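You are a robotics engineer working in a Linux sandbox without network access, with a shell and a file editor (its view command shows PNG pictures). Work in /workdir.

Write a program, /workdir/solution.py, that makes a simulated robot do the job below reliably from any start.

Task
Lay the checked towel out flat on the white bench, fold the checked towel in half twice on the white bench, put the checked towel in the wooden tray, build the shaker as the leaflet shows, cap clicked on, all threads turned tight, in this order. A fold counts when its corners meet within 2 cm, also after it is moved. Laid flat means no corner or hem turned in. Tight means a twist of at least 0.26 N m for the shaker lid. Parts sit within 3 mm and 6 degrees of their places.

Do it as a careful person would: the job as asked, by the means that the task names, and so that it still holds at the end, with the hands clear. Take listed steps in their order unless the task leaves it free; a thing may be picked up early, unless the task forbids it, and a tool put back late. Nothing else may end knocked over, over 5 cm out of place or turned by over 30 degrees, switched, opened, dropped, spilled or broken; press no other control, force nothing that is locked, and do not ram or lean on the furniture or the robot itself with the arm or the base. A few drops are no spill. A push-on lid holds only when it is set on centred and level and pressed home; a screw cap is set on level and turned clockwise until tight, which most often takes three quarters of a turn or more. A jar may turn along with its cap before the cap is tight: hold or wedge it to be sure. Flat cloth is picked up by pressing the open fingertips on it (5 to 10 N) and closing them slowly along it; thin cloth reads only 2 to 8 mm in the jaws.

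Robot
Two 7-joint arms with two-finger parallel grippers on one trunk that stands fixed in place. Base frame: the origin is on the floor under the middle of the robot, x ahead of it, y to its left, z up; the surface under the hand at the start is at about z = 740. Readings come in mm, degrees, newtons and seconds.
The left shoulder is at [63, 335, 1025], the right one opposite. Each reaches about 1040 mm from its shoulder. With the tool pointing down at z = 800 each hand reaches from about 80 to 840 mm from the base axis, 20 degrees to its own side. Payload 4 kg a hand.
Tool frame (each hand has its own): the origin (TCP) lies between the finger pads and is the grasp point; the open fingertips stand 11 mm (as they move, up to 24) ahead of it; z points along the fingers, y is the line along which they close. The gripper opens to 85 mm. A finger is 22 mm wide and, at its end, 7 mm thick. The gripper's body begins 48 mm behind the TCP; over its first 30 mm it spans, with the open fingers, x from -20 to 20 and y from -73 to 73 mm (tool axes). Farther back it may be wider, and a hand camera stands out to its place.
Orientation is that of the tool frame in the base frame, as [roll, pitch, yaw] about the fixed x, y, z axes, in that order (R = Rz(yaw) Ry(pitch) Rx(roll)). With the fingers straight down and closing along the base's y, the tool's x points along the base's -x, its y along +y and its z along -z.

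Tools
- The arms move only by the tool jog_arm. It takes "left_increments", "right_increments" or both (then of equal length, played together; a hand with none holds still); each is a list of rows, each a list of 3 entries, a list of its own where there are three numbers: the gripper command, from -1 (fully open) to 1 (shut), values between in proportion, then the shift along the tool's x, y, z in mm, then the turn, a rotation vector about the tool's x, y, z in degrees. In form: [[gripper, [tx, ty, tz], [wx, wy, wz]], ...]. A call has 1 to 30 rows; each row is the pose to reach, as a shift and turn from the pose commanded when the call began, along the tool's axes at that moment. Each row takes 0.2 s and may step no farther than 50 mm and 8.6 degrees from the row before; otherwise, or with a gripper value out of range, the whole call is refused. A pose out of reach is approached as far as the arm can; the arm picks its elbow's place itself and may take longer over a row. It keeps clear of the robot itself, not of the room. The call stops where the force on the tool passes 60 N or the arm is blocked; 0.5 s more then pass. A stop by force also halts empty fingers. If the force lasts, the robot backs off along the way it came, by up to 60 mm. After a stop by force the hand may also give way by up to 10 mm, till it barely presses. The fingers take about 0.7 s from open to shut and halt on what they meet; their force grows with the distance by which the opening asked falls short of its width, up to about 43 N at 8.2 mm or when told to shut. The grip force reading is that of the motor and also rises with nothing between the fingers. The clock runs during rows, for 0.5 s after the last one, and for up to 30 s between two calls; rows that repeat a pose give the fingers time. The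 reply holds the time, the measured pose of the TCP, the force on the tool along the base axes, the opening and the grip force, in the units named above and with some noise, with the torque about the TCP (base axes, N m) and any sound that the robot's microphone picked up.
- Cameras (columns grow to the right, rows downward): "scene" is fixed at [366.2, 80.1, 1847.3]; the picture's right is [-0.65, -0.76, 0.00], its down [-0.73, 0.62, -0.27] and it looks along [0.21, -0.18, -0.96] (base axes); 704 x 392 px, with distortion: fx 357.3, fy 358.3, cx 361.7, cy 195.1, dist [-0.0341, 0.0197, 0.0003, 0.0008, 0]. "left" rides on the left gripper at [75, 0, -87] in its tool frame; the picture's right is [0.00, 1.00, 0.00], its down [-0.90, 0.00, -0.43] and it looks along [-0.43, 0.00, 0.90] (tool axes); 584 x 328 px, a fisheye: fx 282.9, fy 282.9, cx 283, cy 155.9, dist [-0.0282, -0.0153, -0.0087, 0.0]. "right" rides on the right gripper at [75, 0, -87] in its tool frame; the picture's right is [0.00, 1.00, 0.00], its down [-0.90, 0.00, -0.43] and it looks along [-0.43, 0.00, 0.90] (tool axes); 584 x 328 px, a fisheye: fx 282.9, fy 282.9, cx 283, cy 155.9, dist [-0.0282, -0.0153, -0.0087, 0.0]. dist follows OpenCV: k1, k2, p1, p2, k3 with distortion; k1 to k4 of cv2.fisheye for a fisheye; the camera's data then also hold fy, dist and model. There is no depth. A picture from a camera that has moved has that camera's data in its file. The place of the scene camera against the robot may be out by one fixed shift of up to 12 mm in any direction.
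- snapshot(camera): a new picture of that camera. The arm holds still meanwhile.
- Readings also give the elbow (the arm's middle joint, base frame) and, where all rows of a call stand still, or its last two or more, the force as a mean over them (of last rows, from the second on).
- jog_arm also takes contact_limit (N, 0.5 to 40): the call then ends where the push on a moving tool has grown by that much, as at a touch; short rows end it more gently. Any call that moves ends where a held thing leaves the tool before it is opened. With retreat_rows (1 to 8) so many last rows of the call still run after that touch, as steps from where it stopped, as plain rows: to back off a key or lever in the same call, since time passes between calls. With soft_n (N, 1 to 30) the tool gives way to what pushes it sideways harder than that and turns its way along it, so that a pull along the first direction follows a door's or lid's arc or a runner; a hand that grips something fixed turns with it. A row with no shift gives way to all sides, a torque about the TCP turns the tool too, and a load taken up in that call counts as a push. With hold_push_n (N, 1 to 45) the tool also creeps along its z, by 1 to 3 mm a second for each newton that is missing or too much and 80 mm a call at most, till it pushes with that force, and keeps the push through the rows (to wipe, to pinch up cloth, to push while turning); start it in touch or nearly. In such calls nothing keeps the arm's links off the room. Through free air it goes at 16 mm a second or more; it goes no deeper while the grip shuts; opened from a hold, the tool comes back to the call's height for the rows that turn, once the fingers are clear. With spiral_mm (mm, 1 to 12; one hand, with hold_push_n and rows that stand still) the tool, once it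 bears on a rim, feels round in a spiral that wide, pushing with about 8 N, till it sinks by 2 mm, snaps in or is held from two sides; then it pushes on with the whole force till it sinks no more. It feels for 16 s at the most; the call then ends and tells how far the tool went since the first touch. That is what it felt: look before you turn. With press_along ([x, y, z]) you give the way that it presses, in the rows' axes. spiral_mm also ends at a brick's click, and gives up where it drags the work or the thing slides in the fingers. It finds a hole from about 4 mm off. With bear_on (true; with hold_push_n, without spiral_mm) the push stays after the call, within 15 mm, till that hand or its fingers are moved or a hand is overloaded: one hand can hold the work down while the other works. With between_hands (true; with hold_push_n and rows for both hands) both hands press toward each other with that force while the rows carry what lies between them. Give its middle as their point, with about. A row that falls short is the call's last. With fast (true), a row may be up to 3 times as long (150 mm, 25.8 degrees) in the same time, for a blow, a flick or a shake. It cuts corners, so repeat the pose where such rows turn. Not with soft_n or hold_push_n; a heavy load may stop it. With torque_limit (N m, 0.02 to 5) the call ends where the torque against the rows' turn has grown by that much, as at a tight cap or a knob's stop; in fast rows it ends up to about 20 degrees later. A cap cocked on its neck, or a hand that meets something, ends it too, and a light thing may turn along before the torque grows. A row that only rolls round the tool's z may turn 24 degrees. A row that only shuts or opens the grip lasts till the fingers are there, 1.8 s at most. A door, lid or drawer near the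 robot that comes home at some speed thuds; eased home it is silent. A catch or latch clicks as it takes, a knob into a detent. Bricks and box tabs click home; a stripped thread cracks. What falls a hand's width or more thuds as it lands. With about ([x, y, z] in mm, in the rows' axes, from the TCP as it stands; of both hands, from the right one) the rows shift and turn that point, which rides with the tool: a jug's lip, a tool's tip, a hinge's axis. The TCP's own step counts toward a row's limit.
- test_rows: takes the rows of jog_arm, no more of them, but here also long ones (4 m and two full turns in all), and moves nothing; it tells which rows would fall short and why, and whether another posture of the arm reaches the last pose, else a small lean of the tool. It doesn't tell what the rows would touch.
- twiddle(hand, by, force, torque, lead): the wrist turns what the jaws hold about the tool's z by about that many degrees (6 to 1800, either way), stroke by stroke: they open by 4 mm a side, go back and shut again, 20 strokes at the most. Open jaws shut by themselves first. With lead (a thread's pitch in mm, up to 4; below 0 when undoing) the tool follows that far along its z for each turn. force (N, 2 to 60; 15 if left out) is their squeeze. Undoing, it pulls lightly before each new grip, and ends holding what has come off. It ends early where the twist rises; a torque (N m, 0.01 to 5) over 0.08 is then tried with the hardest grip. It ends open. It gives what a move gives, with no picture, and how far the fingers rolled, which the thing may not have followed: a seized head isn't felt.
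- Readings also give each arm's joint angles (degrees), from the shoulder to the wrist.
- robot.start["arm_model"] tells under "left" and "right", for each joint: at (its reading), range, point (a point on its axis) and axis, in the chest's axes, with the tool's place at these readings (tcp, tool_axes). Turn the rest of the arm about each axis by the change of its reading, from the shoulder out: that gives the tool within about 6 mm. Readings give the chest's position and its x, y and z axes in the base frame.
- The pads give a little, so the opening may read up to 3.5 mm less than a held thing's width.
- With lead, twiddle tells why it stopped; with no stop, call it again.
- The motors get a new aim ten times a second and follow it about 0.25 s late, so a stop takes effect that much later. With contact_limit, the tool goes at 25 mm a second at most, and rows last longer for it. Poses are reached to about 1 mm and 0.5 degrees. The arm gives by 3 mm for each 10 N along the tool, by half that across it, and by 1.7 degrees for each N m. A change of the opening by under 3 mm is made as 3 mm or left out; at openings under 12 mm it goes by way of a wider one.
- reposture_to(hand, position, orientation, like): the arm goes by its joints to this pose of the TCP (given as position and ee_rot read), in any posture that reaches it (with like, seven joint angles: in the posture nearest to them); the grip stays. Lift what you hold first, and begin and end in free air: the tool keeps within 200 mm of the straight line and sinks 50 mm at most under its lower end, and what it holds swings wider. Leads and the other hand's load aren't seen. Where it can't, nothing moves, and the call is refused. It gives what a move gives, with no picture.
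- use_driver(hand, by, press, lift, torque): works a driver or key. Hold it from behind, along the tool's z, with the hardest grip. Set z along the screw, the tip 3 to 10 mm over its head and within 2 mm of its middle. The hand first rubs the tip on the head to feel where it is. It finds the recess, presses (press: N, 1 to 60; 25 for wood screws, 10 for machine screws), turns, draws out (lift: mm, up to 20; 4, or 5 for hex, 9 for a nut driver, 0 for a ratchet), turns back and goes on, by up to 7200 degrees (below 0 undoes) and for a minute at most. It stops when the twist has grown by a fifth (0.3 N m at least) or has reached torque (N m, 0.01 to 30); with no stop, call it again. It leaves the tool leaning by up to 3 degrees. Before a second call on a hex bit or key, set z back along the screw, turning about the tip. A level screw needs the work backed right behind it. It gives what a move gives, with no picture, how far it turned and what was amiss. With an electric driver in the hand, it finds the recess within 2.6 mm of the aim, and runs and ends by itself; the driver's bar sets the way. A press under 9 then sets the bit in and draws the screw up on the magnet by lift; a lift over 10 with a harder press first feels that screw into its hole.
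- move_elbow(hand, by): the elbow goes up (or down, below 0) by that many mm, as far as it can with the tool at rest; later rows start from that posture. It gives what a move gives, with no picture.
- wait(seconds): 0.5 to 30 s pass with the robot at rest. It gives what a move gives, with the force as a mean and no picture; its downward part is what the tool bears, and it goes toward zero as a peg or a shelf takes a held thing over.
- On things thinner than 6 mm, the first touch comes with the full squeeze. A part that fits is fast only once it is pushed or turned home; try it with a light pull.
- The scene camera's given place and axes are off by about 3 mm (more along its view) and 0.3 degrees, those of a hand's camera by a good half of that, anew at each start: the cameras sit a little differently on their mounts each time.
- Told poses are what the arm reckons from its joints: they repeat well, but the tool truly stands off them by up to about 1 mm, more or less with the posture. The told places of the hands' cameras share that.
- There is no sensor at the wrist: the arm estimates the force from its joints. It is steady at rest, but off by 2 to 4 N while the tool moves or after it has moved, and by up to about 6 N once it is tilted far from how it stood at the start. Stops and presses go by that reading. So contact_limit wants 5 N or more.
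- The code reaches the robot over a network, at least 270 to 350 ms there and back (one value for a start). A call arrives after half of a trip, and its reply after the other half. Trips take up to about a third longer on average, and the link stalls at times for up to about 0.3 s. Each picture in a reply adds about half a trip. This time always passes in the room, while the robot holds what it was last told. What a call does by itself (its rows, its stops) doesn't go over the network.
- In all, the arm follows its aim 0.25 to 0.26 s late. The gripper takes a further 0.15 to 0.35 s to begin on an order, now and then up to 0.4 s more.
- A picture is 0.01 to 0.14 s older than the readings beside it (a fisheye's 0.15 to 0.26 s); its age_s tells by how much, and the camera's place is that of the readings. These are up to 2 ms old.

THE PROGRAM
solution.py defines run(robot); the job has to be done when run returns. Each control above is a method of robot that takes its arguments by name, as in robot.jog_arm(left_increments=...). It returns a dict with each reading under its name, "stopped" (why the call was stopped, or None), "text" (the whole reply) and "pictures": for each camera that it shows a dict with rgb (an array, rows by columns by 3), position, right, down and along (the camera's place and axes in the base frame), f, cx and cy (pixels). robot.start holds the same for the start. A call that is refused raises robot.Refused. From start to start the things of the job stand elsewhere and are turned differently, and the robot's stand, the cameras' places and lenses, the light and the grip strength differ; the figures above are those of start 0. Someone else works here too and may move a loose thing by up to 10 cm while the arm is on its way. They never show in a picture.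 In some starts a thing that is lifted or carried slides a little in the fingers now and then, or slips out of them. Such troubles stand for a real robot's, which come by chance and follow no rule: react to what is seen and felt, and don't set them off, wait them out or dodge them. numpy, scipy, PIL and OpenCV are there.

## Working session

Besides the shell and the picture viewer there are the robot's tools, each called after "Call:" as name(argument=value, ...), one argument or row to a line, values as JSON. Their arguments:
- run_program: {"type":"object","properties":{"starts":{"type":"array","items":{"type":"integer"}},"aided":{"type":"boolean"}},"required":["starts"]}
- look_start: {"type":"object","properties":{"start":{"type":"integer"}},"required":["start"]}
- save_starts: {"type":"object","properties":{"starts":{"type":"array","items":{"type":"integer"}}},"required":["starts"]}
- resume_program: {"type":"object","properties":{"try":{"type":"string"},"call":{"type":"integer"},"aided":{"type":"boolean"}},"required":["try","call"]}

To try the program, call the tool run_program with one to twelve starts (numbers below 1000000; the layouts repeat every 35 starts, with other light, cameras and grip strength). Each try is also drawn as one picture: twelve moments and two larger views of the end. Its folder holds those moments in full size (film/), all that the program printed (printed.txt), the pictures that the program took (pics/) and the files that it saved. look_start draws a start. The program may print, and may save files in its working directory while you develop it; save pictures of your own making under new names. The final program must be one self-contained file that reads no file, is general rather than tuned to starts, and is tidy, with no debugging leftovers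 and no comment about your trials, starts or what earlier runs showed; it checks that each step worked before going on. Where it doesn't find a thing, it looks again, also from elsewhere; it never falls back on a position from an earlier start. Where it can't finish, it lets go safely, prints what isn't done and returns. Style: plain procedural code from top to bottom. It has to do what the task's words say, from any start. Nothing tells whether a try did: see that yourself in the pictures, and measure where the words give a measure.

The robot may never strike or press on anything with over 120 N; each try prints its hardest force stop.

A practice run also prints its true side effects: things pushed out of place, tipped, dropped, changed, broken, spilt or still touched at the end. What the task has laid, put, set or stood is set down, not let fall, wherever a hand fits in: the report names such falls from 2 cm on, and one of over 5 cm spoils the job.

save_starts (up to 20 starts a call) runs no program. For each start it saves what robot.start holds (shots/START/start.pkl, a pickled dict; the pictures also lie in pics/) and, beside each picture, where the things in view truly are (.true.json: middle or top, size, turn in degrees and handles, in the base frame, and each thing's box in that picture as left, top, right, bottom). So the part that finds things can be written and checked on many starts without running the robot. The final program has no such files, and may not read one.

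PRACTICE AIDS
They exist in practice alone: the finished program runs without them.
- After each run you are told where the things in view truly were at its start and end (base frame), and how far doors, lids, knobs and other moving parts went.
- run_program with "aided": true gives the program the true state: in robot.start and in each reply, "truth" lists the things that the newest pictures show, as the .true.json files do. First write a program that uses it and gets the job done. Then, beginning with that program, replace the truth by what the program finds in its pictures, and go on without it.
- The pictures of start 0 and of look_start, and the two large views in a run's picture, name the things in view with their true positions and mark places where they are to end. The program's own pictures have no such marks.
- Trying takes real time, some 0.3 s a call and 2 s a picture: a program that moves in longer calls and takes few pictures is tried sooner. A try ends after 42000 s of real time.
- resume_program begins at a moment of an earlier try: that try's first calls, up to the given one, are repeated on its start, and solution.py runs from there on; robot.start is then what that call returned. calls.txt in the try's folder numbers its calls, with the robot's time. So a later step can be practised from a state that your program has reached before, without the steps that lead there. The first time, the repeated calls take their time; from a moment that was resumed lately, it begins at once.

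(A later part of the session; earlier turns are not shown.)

Call:
run_program(
  starts=[1120,1121,1122,1123,1124,1125,1126,1127,1128,1129,1130,1131],
  aided=true,
)

```text
start 1120: the program ran to its end; ended at 603 s after 243 calls; force stops 0; side effects: none; picture: runs/051_start1120/film.png
truly, at the start (base frame, mm): checked towel middle [554.0, -120.0, 743.0], its own corners [[347.0, 43.0, 744.0], [586.0, -129.0, 743.0], [723.0, -298.0, 741.0], [488.0, -103.0, 742.0]], 57% lying open; white bench top [680.0, 210.0, 740.0], turned -90.0 degrees; linen tray top [576.0, 215.0, 746.0], turned -75.0 degrees; shaker bottle middle [656.0, -438.0, 823.0], turned -16.0 degrees; wire mixing ball middle [441.0, -326.0, 768.0], turned -88.0 degrees; strainer middle [531.0, -323.0, 767.0], turned -88.0 degrees; carry ring middle [533.0, -407.0, 752.0], turned -88.0 degrees; shaker lid middle [409.0, -460.0, 764.0], turned -154.0 degrees; spout cap middle [663.0, -356.0, 758.0], turned 114.0 degrees; grey draining board middle [533.0, -365.0, 746.0], turned -88.0 degrees
truly, at the end (base frame, mm): checked towel middle [574.0, 224.0, 750.0], its own corners [[479.0, 139.0, 751.0], [476.0, 138.0, 747.0], [476.0, 139.0, 749.0], [486.0, 132.0, 751.0]], 27% lying open; white bench top [680.0, 210.0, 740.0], turned -90.0 degrees; linen tray top [570.0, 236.0, 746.0], turned -75.0 degrees; shaker bottle middle [581.0, -101.0, 815.0], turned -13.0 degrees; carry ring middle [594.0, -100.0, 868.0], turned -87.0 degrees; shaker lid middle [581.0, -101.0, 893.0], turned -159.0 degrees; spout cap middle [581.0, -101.0, 906.0], turned 114.0 degrees; wooden tray middle [570.0, 236.0, 752.0], turned -75.0 degrees; grey draining board middle [533.0,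 -365.0, 746.0], turned -88.0 degrees; shaker leaflet middle [896.0, -166.0, 873.0], turned -96.0 degrees; pink t-shirt middle [521.0, 483.0, 773.0], its own corners (two of the hem, then the upper outer ends) [[516.0, 485.0, 768.0], [520.0, 457.0, 741.0], [539.0, 532.0, 741.0], [565.0, 384.0, 741.0]], the middle of its top edge [593.0, 473.0, 742.0], 18% lying open

start 1121: the program ran to its end; ended at 621 s after 256 calls; force stops 0; side effects: none; picture: runs/051_start1121/film.png
truly, at the start (base frame, mm): checked towel middle [604.0, -120.0, 743.0], its own corners [[397.0, 43.0, 744.0], [636.0, -129.0, 743.0], [773.0, -298.0, 741.0], [538.0, -103.0, 742.0]], 57% lying open; white bench top [730.0, 210.0, 740.0], turned -90.0 degrees; linen tray top [608.0, 223.0, 746.0], turned -98.0 degrees; shaker bottle middle [650.0, -398.0, 823.0], turned -90.0 degrees; wire mixing ball middle [470.0, -318.0, 768.0], turned -90.0 degrees; strainer middle [560.0, -318.0, 767.0], turned -90.0 degrees; carry ring middle [558.0, -402.0, 752.0], turned -90.0 degrees; shaker lid middle [446.0, -442.0, 765.0], turned -126.0 degrees; spout cap middle [748.0, -433.0, 750.0], turned 161.0 degrees; wooden tray middle [608.0, 223.0, 752.0], turned -98.0 degrees; grey draining board middle [560.0, -360.0, 746.0], turned -90.0 degrees
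truly, at the end (base frame, mm): checked towel middle [610.0, 214.0, 751.0], its own corners [[488.0, 176.0, 753.0], [490.0, 175.0, 747.0], [488.0, 172.0, 749.0], [489.0, 169.0, 750.0]], 27% lying open; white bench top [730.0, 210.0, 740.0], turned -90.0 degrees; linen tray top [608.0, 223.0, 746.0], turned -98.0 degrees; shaker bottle middle [581.0, -99.0, 815.0], turned -99.0 degrees; carry ring middle [595.0, -101.0, 868.0], turned -100.0 degrees; shaker lid middle [581.0, -99.0, 893.0], turned -136.0 degrees; spout cap middle [581.0, -99.0, 906.0], turned 161.0 degrees; wooden tray middle [608.0, 223.0, 752.0], turned -98.0 degrees; grey draining board middle [560.0, -360.0, 746.0], turned -90.0 degrees; shaker leaflet middle [949.0, -223.0, 873.0], turned -86.0 degrees; pink t-shirt middle [571.0, 483.0, 773.0], its own corners (two of the hem, then the upper outer ends) [[566.0, 484.0, 768.0], [570.0, 457.0, 741.0], [589.0, 532.0, 741.0], [615.0, 384.0, 741.0]], the middle of its top edge [643.0, 473.0, 742.0], 18% lying open

start 1122: the program ran to its end; ended at 596 s after 237 calls; force stops 0; side effects: none; picture: runs/051_start1122/film.png
truly, at the start (base frame, mm): checked towel middle [604.0, -220.0, 743.0], its own corners [[397.0, -57.0, 744.0], [636.0, -229.0, 743.0], [773.0, -398.0, 741.0], [538.0, -203.0, 742.0]], 57% lying open; white bench top [730.0, 110.0, 740.0], turned -90.0 degrees; linen tray top [698.0, 137.0, 746.0], turned -99.0 degrees; shaker bottle middle [668.0, -516.0, 823.0], turned -124.0 degrees; wire mixing ball middle [470.0, -418.0, 768.0], turned -90.0 degrees; strainer middle [560.0, -418.0, 767.0], turned -90.0 degrees; carry ring middle [558.0, -502.0, 752.0], turned -90.0 degrees; shaker lid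 middle [427.0, -483.0, 767.0], turned -173.0 degrees; spout cap middle [472.0, -562.0, 750.0], turned -161.0 degrees; grey draining board middle [560.0, -460.0, 746.0], turned -90.0 degrees
truly, at the end (base frame, mm): checked towel middle [696.0, 132.0, 751.0], its own corners [[573.0, 94.0, 752.0], [572.0, 90.0, 747.0], [573.0, 88.0, 748.0], [575.0, 86.0, 749.0]], 27% lying open; white bench top [730.0, 110.0, 740.0], turned -90.0 degrees; linen tray top [698.0, 137.0, 746.0], turned -99.0 degrees; shaker bottle middle [579.0, -196.0, 815.0], turned -129.0 degrees; carry ring middle [592.0, -197.0, 868.0], turned -99.0 degrees; shaker lid middle [579.0, -196.0, 893.0], turned 179.0 degrees; spout cap middle [579.0, -196.0, 906.0], turned -160.0 degrees; wooden tray middle [698.0, 137.0, 752.0], turned -99.0 degrees; grey draining board middle [559.0, -459.0, 746.0], turned -90.0 degrees; shaker leaflet middle [943.0, -322.0, 873.0], turned -91.0 degrees; pink t-shirt middle [571.0, 383.0, 773.0], its own corners (two of the hem, then the upper outer ends) [[566.0, 384.0, 768.0], [570.0, 357.0, 741.0], [589.0, 432.0, 741.0], [615.0, 284.0, 741.0]], the middle of its top edge [643.0, 373.0, 742.0], 18% lying open

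start 1123: the program ran to its end; ended at 656 s after 272 calls; force stops 0; side effects: none; picture: runs/051_start1123/film.png
truly, at the start (base frame, mm): checked towel middle [604.0, -120.0, 743.0], its own corners [[397.0, 43.0, 744.0], [636.0, -129.0, 743.0], [773.0, -298.0, 741.0], [538.0, -103.0, 742.0]], 57% lying open; white bench top [730.0, 210.0, 740.0], turned -90.0 degrees; linen tray top [582.0, 166.0, 746.0], turned -87.0 degrees; shaker bottle middle [689.0, -421.0, 823.0], turned 116.0 degrees; wire mixing ball middle [470.0, -318.0, 768.0], turned -90.0 degrees; strainer middle [560.0, -318.0, 767.0], turned -90.0 degrees; carry ring middle [558.0, -402.0, 752.0], turned -90.0 degrees; shaker lid middle [448.0, -444.0, 765.0], turned 37.0 degrees; spout cap middle [461.0, -243.0, 750.0], turned -18.0 degrees; wooden tray middle [582.0, 166.0, 752.0], turned -87.0 degrees
truly, at the end (base frame, mm): checked towel middle [592.0, 190.0, 751.0], its own corners [[486.0, 115.0, 750.0], [480.0, 127.0, 747.0], [478.0, 125.0, 749.0], [496.0, 109.0, 750.0]], 27% lying open; white bench top [730.0, 210.0, 740.0], turned -90.0 degrees; linen tray top [580.0, 204.0, 746.0], turned -87.0 degrees; shaker bottle middle [581.0, -100.0, 815.0], turned 110.0 degrees; carry ring middle [594.0, -102.0, 868.0], turned -101.0 degrees; shaker lid middle [581.0, -100.0, 893.0], turned 27.0 degrees; spout cap middle [581.0, -100.0, 906.0], turned -18.0 degrees; wooden tray middle [580.0, 204.0, 752.0], turned -87.0 degrees; grey draining board middle [560.0, -360.0, 746.0], turned -90.0 degrees; shaker leaflet middle [938.0, -147.0, 873.0], turned -93.0 degrees; pink t-shirt middle [571.0, 483.0, 773.0], its own corners (two of the hem, then the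 upper outer ends) [[566.0, 485.0, 768.0], [570.0, 457.0, 741.0], [589.0, 532.0, 741.0], [615.0, 384.0, 741.0]], the middle of its top edge [643.0, 473.0, 742.0], 18% lying open

start 1124: the program ran to its end; ended at 719 s after 304 calls; force stops 0; side effects: none; picture: runs/051_start1124/film.png
truly, at the start (base frame, mm): checked towel middle [554.0, -120.0, 743.0], its own corners [[347.0, 43.0, 744.0], [586.0, -129.0, 743.0], [723.0, -298.0, 741.0], [488.0, -103.0, 742.0]], 57% lying open; white bench top [680.0, 210.0, 740.0], turned -90.0 degrees; linen tray top [584.0, 244.0, 746.0], turned -79.0 degrees; shaker bottle middle [739.0, -370.0, 806.0], turned -86.0 degrees; wire mixing ball middle [420.0, -415.0, 767.0], turned -33.0 degrees; strainer middle [510.0, -318.0, 767.0], turned -90.0 degrees; carry ring middle [488.0, -427.0, 752.0], turned -120.0 degrees; shaker lid middle [364.0, -418.0, 764.0], turned 78.0 degrees; spout cap middle [597.0, -418.0, 758.0], turned 103.0 degrees; grey draining board middle [510.0, -360.0, 746.0], turned -90.0 degrees; wooden tray middle [584.0, 244.0, 752.0], turned -79.0 degrees
truly, at the end (base frame, mm): checked towel middle [585.0, 233.0, 750.0], its own corners [[480.0, 153.0, 751.0], [482.0, 154.0, 747.0], [485.0, 150.0, 748.0], [487.0, 149.0, 750.0]], 27% lying open; white bench top [680.0, 210.0, 740.0], turned -90.0 degrees; linen tray top [584.0, 244.0, 746.0], turned -79.0 degrees; shaker bottle middle [580.0, -102.0, 815.0], turned 80.0 degrees; carry ring middle [592.0, -109.0, 868.0], turned -122.0 degrees; shaker lid middle [580.0, -102.0, 893.0], turned 70.0 degrees; spout cap middle [580.0, -102.0, 906.0], turned 108.0 degrees; wooden tray middle [584.0, 244.0, 752.0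], turned -79.0 degrees; grey draining board middle [510.0, -360.0, 746.0], turned -90.0 degrees; shaker leaflet middle [881.0, -240.0, 873.0], turned -96.0 degrees; pink t-shirt middle [521.0, 483.0, 773.0], its own corners (two of the hem, then the upper outer ends) [[516.0, 484.0, 768.0], [520.0, 457.0, 741.0], [539.0, 532.0, 741.0], [565.0, 384.0, 741.0]], the middle of its top edge [593.0, 473.0, 742.0], 18% lying open
solution.py:437: RuntimeWarning: Mean of empty slice
  shade = np.nanmean([np.nanmean(sample(pic, ends), (1, 2)) for pic, _ in views], 0)

start 1125: the program ran to its end; ended at 637 s after 256 calls; force stops 0; side effects: none; picture: runs/051_start1125/film.png
truly, at the start (base frame, mm): checked towel middle [604.0, -170.0, 743.0], its own corners [[397.0, -7.0, 744.0], [636.0, -179.0, 743.0], [773.0, -348.0, 741.0], [538.0, -153.0, 742.0]], 57% lying open; white bench top [730.0, 160.0, 740.0], turned -90.0 degrees; linen tray top [548.0, 141.0, 746.0], turned -89.0 degrees; shaker bottle middle [650.0, -448.0, 823.0], turned -90.0 degrees; wire mixing ball middle [401.0, -376.0, 759.0], turned -83.0 degrees; strainer middle [560.0, -368.0, 767.0], turned -90.0 degrees; carry ring middle [558.0, -452.0, 752.0], turned -90.0 degrees; shaker lid middle [462.0, -452.0, 767.0], turned -90.0 degrees; spout cap middle [783.0, -435.0, 750.0], turned 170.0 degrees; wooden tray middle [548.0, 141.0, 752.0], turned -89.0 degrees; grey draining board middle [560.0, -410.0, 746.0], turned -90.0 degrees
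truly, at the end (base frame, mm): checked towel middle [548.0, 148.0, 750.0], its own corners [[432.0, 89.0, 753.0], [441.0, 83.0, 747.0], [437.0, 81.0, 749.0], [433.0, 79.0, 750.0]], 27% lying open; white bench top [730.0, 160.0, 740.0], turned -90.0 degrees; linen tray top [548.0, 159.0, 746.0], turned -89.0 degrees; shaker bottle middle [581.0, -150.0, 815.0], turned -93.0 degrees; carry ring middle [593.0, -148.0, 868.0], turned -85.0 degrees; shaker lid middle [581.0, -150.0, 893.0], turned -95.0 degrees; spout cap middle [581.0, -150.0, 906.0], turned 173.0 degrees; wooden tray middle [548.0, 159.0, 752.0], turned -89.0 degrees; grey draining board middle [560.0, -410.0, 746.0], turned -90.0 degrees; shaker leaflet middle [935.0, -255.0, 873.0], turned -94.0 degrees; pink t-shirt middle [571.0, 433.0, 773.0], its own corners (two of the hem, then the upper outer ends) [[566.0, 435.0, 768.0], [570.0, 407.0, 741.0], [589.0, 482.0, 741.0], [615.0, 334.0, 741.0]], the middle of its top edge [643.0, 423.0, 742.0], 18% lying open

start 1126: the program ran to its end; ended at 690 s after 267 calls; force stops 0; side effects: none; picture: runs/051_start1126/film.png
truly, at the start (base frame, mm): checked towel middle [554.0, -120.0, 743.0], its own corners [[347.0, 43.0, 744.0], [586.0, -129.0, 743.0], [723.0, -298.0, 741.0], [488.0, -103.0, 742.0]], 57% lying open; white bench top [680.0, 210.0, 740.0], turned -90.0 degrees; linen tray top [570.0, 249.0, 746.0], turned -93.0 degrees; shaker bottle middle [653.0, -436.0, 823.0], turned 28.0 degrees; wire mixing ball middle [444.0, -251.0, 759.0], turned 13.0 degrees; strainer middle [523.0, -329.0, 767.0], turned -88.0 degrees; carry ring middle [524.0, -413.0, 752.0], turned -88.0 degrees; shaker lid middle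 [417.0, -468.0, 763.0], turned 53.0 degrees; spout cap middle [608.0, -327.0, 758.0], turned -88.0 degrees; wooden tray middle [570.0, 249.0, 752.0], turned -93.0 degrees; grey draining board middle [524.0, -371.0, 746.0], turned -88.0 degrees
truly, at the end (base frame, mm): checked towel middle [569.0, 241.0, 751.0], its own corners [[451.0, 182.0, 754.0], [453.0, 188.0, 747.0], [452.0, 185.0, 749.0], [453.0, 178.0, 750.0]], 27% lying open; white bench top [680.0, 210.0, 740.0], turned -90.0 degrees; linen tray top [570.0, 249.0, 746.0], turned -93.0 degrees; shaker bottle middle [581.0, -106.0, 815.0], turned 19.0 degrees; carry ring middle [595.0, -107.0, 868.0], turned -95.0 degrees; shaker lid middle [581.0, -106.0, 893.0], turned 43.0 degrees; spout cap middle [581.0, -106.0, 906.0], turned -87.0 degrees; wooden tray middle [570.0, 249.0, 752.0], turned -93.0 degrees; shaker leaflet middle [887.0, -193.0, 873.0], turned -98.0 degrees; grey draining board middle [524.0, -371.0, 746.0], turned -88.0 degrees; pink t-shirt middle [521.0, 483.0, 773.0], its own corners (two of the hem, then the upper outer ends) [[516.0, 484.0, 768.0], [520.0, 457.0, 741.0], [539.0, 532.0, 741.0], [565.0, 384.0, 741.0]], the middle of its top edge [593.0, 473.0, 742.0], 18% lying open

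start 1127: the program ran to its end; ended at 671 s after 272 calls; force stops 0; side effects: none; picture: runs/051_start1127/film.png
truly, at the start (base frame, mm): checked towel middle [554.0, -120.0, 743.0], its own corners [[347.0, 43.0, 744.0], [586.0, -129.0, 743.0], [723.0, -298.0, 741.0], [488.0, -103.0, 742.0]], 57% lying open; white bench top [680.0, 210.0, 740.0], turned -90.0 degrees; linen tray top [652.0, 212.0, 746.0], turned -116.0 degrees; shaker bottle middle [618.0, -389.0, 823.0], turned -174.0 degrees; wire mixing ball middle [386.0, -332.0, 767.0], turned -121.0 degrees; strainer middle [503.0, -319.0, 767.0], turned -91.0 degrees; carry ring middle [501.0, -403.0, 752.0], turned -91.0 degrees; shaker lid middle [404.0, -402.0, 767.0], turned -91.0 degrees; spout cap middle [588.0, -320.0, 758.0], turned -91.0 degrees; wooden tray middle [652.0, 212.0, 752.0], turned -116.0 degrees; grey draining board middle [503.0, -361.0, 746.0], turned -91.0 degrees
truly, at the end (base frame, mm): checked towel middle [655.0, 214.0, 753.0], its own corners [[528.0, 205.0, 756.0], [528.0, 214.0, 747.0], [527.0, 206.0, 747.0], [525.0, 203.0, 751.0]], 26% lying open; white bench top [680.0, 210.0, 740.0], turned -90.0 degrees; linen tray top [658.0, 223.0, 746.0], turned -116.0 degrees; shaker bottle middle [582.0, -104.0, 815.0], turned -172.0 degrees; carry ring middle [595.0, -104.0, 868.0], turned -89.0 degrees; shaker lid middle [582.0, -104.0, 893.0], turned -94.0 degrees; spout cap middle [582.0, -104.0, 906.0], turned -91.0 degrees; wooden tray middle [658.0, 223.0, 752.0], turned -116.0 degrees; grey draining board middle [503.0, -361.0, 746.0], turned -91.0 degrees; shaker leaflet middle [887.0, -229.0, 873.0], turned -91.0 degrees; pink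 t-shirt middle [521.0, 483.0, 773.0], its own corners (two of the hem, then the upper outer ends) [[516.0, 485.0, 768.0], [520.0, 457.0, 741.0], [539.0, 532.0, 741.0], [565.0, 384.0, 741.0]], the middle of its top edge [593.0, 473.0, 742.0], 18% lying open

start 1128: the program ran to its end; ended at 826 s after 329 calls; force stops 0; side effects: none; picture: runs/051_start1128/film.png
truly, at the start (base frame, mm): checked towel middle [604.0, -120.0, 743.0], its own corners [[397.0, 43.0, 744.0], [636.0, -129.0, 743.0], [773.0, -298.0, 741.0], [538.0, -103.0, 742.0]], 57% lying open; white bench top [730.0, 210.0, 740.0], turned -90.0 degrees; linen tray top [602.0, 245.0, 746.0], turned -100.0 degrees; shaker bottle middle [773.0, -424.0, 769.0], turned -79.0 degrees; wire mixing ball middle [499.0, -334.0, 767.0], turned -71.0 degrees; strainer middle [768.0, -340.0, 759.0], turned 55.0 degrees; carry ring middle [558.0, -402.0, 752.0], turned -90.0 degrees; shaker lid middle [417.0, -445.0, 763.0], turned -110.0 degrees; spout cap middle [637.0, -384.0, 758.0], turned -10.0 degrees; grey draining board middle [560.0, -360.0, 746.0], turned -90.0 degrees
truly, at the end (base frame, mm): checked towel middle [601.0, 236.0, 750.0], its own corners [[477.0, 198.0, 752.0], [478.0, 196.0, 747.0], [479.0, 195.0, 748.0], [478.0, 191.0, 750.0]], 27% lying open; white bench top [730.0, 210.0, 740.0], turned -90.0 degrees; linen tray top [602.0, 245.0, 746.0], turned -100.0 degrees; shaker bottle middle [580.0, -99.0, 815.0], turned -130.0 degrees; carry ring middle [594.0, -98.0, 868.0], turned -84.0 degrees; shaker lid middle [580.0, -99.0, 893.0], turned -111.0 degrees; spout cap middle [580.0, -99.0, 906.0], turned -3.0 degrees; wooden tray middle [602.0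, 245.0, 752.0], turned -100.0 degrees; grey draining board middle [559.0, -360.0, 746.0], turned -90.0 degrees; shaker leaflet middle [946.0, -226.0, 873.0], turned -88.0 degrees; pink t-shirt middle [571.0, 483.0, 773.0], its own corners (two of the hem, then the upper outer ends) [[566.0, 484.0, 768.0], [570.0, 457.0, 741.0], [589.0, 532.0, 741.0], [615.0, 384.0, 741.0]], the middle of its top edge [643.0, 473.0, 742.0], 18% lying open
solution.py:437: RuntimeWarning: Mean of empty slice
  shade = np.nanmean([np.nanmean(sample(pic, ends), (1, 2)) for pic, _ in views], 0)

start 1129: the program ran to its end; ended at 869 s after 367 calls; force stops 0; side effects: none; picture: runs/051_start1129/film.png
truly, at the start (base frame, mm): checked towel middle [504.0, -220.0, 743.0], its own corners [[297.0, -57.0, 744.0], [536.0, -229.0, 743.0], [673.0, -398.0, 741.0], [438.0, -203.0, 742.0]], 57% lying open; white bench top [630.0, 110.0, 740.0], turned -90.0 degrees; linen tray top [483.0, 143.0, 746.0], turned -94.0 degrees; shaker bottle middle [601.0, -507.0, 823.0], turned 33.0 degrees; wire mixing ball middle [379.0, -415.0, 768.0], turned -90.0 degrees; strainer middle [469.0, -415.0, 767.0], turned -90.0 degrees; carry ring middle [468.0, -499.0, 752.0], turned -90.0 degrees; shaker lid middle [371.0, -499.0, 767.0], turned -90.0 degrees; spout cap middle [554.0, -415.0, 758.0], turned -90.0 degrees; grey draining board middle [469.0, -457.0, 746.0], turned -90.0 degrees; wooden tray middle [483.0, 143.0, 752.0], turned -94.0 degrees
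truly, at the end (base frame, mm): checked towel middle [484.0, 131.0, 751.0], its own corners [[365.0, 81.0, 753.0], [368.0, 76.0, 747.0], [368.0, 71.0, 749.0], [370.0, 75.0, 751.0]], 27% lying open; white bench top [630.0, 110.0, 740.0], turned -90.0 degrees; linen tray top [483.0, 143.0, 746.0], turned -94.0 degrees; shaker bottle middle [452.0, -199.0, 815.0], turned 34.0 degrees; strainer middle [452.0, -199.0, 887.0], turned -110.0 degrees; carry ring middle [567.0, -288.0, 744.0], turned -61.0 degrees; shaker lid middle [371.0, -499.0, 767.0], turned -90.0 degrees; spout cap middle [555.0, -415.0, 758.0], turned -90.0 degrees; wooden tray middle [483.0, 143.0, 752.0], turned -94.0 degrees; shaker leaflet middle [832.0, -263.0, 873.0], turned -89.0 degrees; grey draining board middle [470.0, -457.0, 746.0], turned -90.0 degrees
EXC <run_path>.Trouble: the ring could not be put on

start 1130: the program ran to its end; ended at 633 s after 257 calls; force stops 0; side effects: none; picture: runs/051_start1130/film.png
truly, at the start (base frame, mm): checked towel middle [504.0, -120.0, 743.0], its own corners [[297.0, 43.0, 744.0], [536.0, -129.0, 743.0], [673.0, -298.0, 741.0], [438.0, -103.0, 742.0]], 57% lying open; white bench top [630.0, 210.0, 740.0], turned -90.0 degrees; linen tray top [560.0, 210.0, 746.0], turned -70.0 degrees; shaker bottle middle [569.0, -399.0, 823.0], turned 139.0 degrees; wire mixing ball middle [370.0, -318.0, 768.0], turned -90.0 degrees; strainer middle [460.0, -318.0, 767.0], turned -90.0 degrees; carry ring middle [458.0, -402.0, 752.0], turned -90.0 degrees; shaker lid middle [322.0, -447.0, 763.0], turned -115.0 degrees; spout cap middle [647.0, -356.0, 750.0], turned 178.0 degrees; wooden tray middle [560.0, 210.0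, 752.0], turned -70.0 degrees; grey draining board middle [460.0, -360.0, 746.0], turned -90.0 degrees
truly, at the end (base frame, mm): checked towel middle [555.0, 237.0, 750.0], its own corners [[465.0, 144.0, 752.0], [473.0, 140.0, 747.0], [473.0, 138.0, 749.0], [472.0, 137.0, 751.0]], 27% lying open; white bench top [630.0, 210.0, 740.0], turned -90.0 degrees; linen tray top [547.0, 248.0, 746.0], turned -69.0 degrees; shaker bottle middle [532.0, -98.0, 815.0], turned 139.0 degrees; carry ring middle [546.0, -99.0, 868.0], turned -94.0 degrees; shaker lid middle [532.0, -98.0, 893.0], turned -125.0 degrees; spout cap middle [532.0, -98.0, 906.0], turned 180.0 degrees; wooden tray middle [547.0, 248.0, 752.0], turned -69.0 degrees; grey draining board middle [460.0, -360.0, 746.0], turned -90.0 degrees; shaker leaflet middle [841.0, -196.0, 873.0], turned -83.0 degrees; pink t-shirt middle [471.0, 483.0, 773.0], its own corners (two of the hem, then the upper outer ends) [[466.0, 485.0, 768.0], [470.0, 457.0, 741.0], [489.0, 532.0, 741.0], [515.0, 384.0, 741.0]], the middle of its top edge [543.0, 473.0, 742.0], 18% lying open

start 1131: the program ran to its end; ended at 664 s after 257 calls; force stops 0; side effects: none; picture: runs/051_start1131/film.png
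truly, at the start (base frame, mm): checked towel middle [504.0, -220.0, 743.0], its own corners [[297.0, -57.0, 744.0], [536.0, -229.0, 743.0], [673.0, -398.0, 741.0], [438.0, -203.0, 742.0]], 57% lying open; white bench top [630.0, 110.0, 740.0], turned -90.0 degrees; linen tray top [595.0, 62.0, 746.0], turned -88.0 degrees; shaker bottle middle [550.0, -451.0, 823.0], turned -75.0 degrees; wire mixing ball middle [338.0, -453.0, 767.0], turned 34.0 degrees; strainer middle [460.0, -418.0, 767.0], turned -90.0 degrees; carry ring middle [458.0, -502.0, 752.0], turned -90.0 degrees; shaker lid middle [343.0, -545.0, 764.0], turned 120.0 degrees; spout cap middle [663.0, -490.0, 750.0], turned 34.0 degrees; grey draining board middle [460.0, -460.0, 746.0], turned -90.0 degrees; wooden tray middle [595.0, 62.0, 752.0], turned -88.0 degrees
truly, at the end (base frame, mm): checked towel middle [598.0, 90.0, 750.0], its own corners [[490.0, 18.0, 754.0], [490.0, 20.0, 747.0], [492.0, 17.0, 748.0], [491.0, 12.0, 749.0]], 27% lying open; white bench top [630.0, 110.0, 740.0], turned -90.0 degrees; linen tray top [594.0, 99.0, 746.0], turned -88.0 degrees; shaker bottle middle [532.0, -203.0, 815.0], turned -74.0 degrees; carry ring middle [545.0, -201.0, 868.0], turned -74.0 degrees; shaker lid middle [532.0, -203.0, 893.0], turned 112.0 degrees; spout cap middle [532.0, -203.0, 906.0], turned 36.0 degrees; wooden tray middle [594.0, 99.0, 752.0], turned -88.0 degrees; grey draining board middle [460.0, -460.0, 746.0], turned -90.0 degrees; shaker leaflet middle [834.0, -312.0, 873.0], turned -88.0 degrees; pink t-shirt middle [471.0, 383.0, 773.0], its own corners (two of the hem, then the upper outer ends) [[466.0, 385.0, 768.0], [470.0, 357.0, 741.0], [489.0, 432.0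, 741.0], [515.0, 284.0, 741.0]], the middle of its top edge [543.0, 373.0, 742.0], 18% lying open
```

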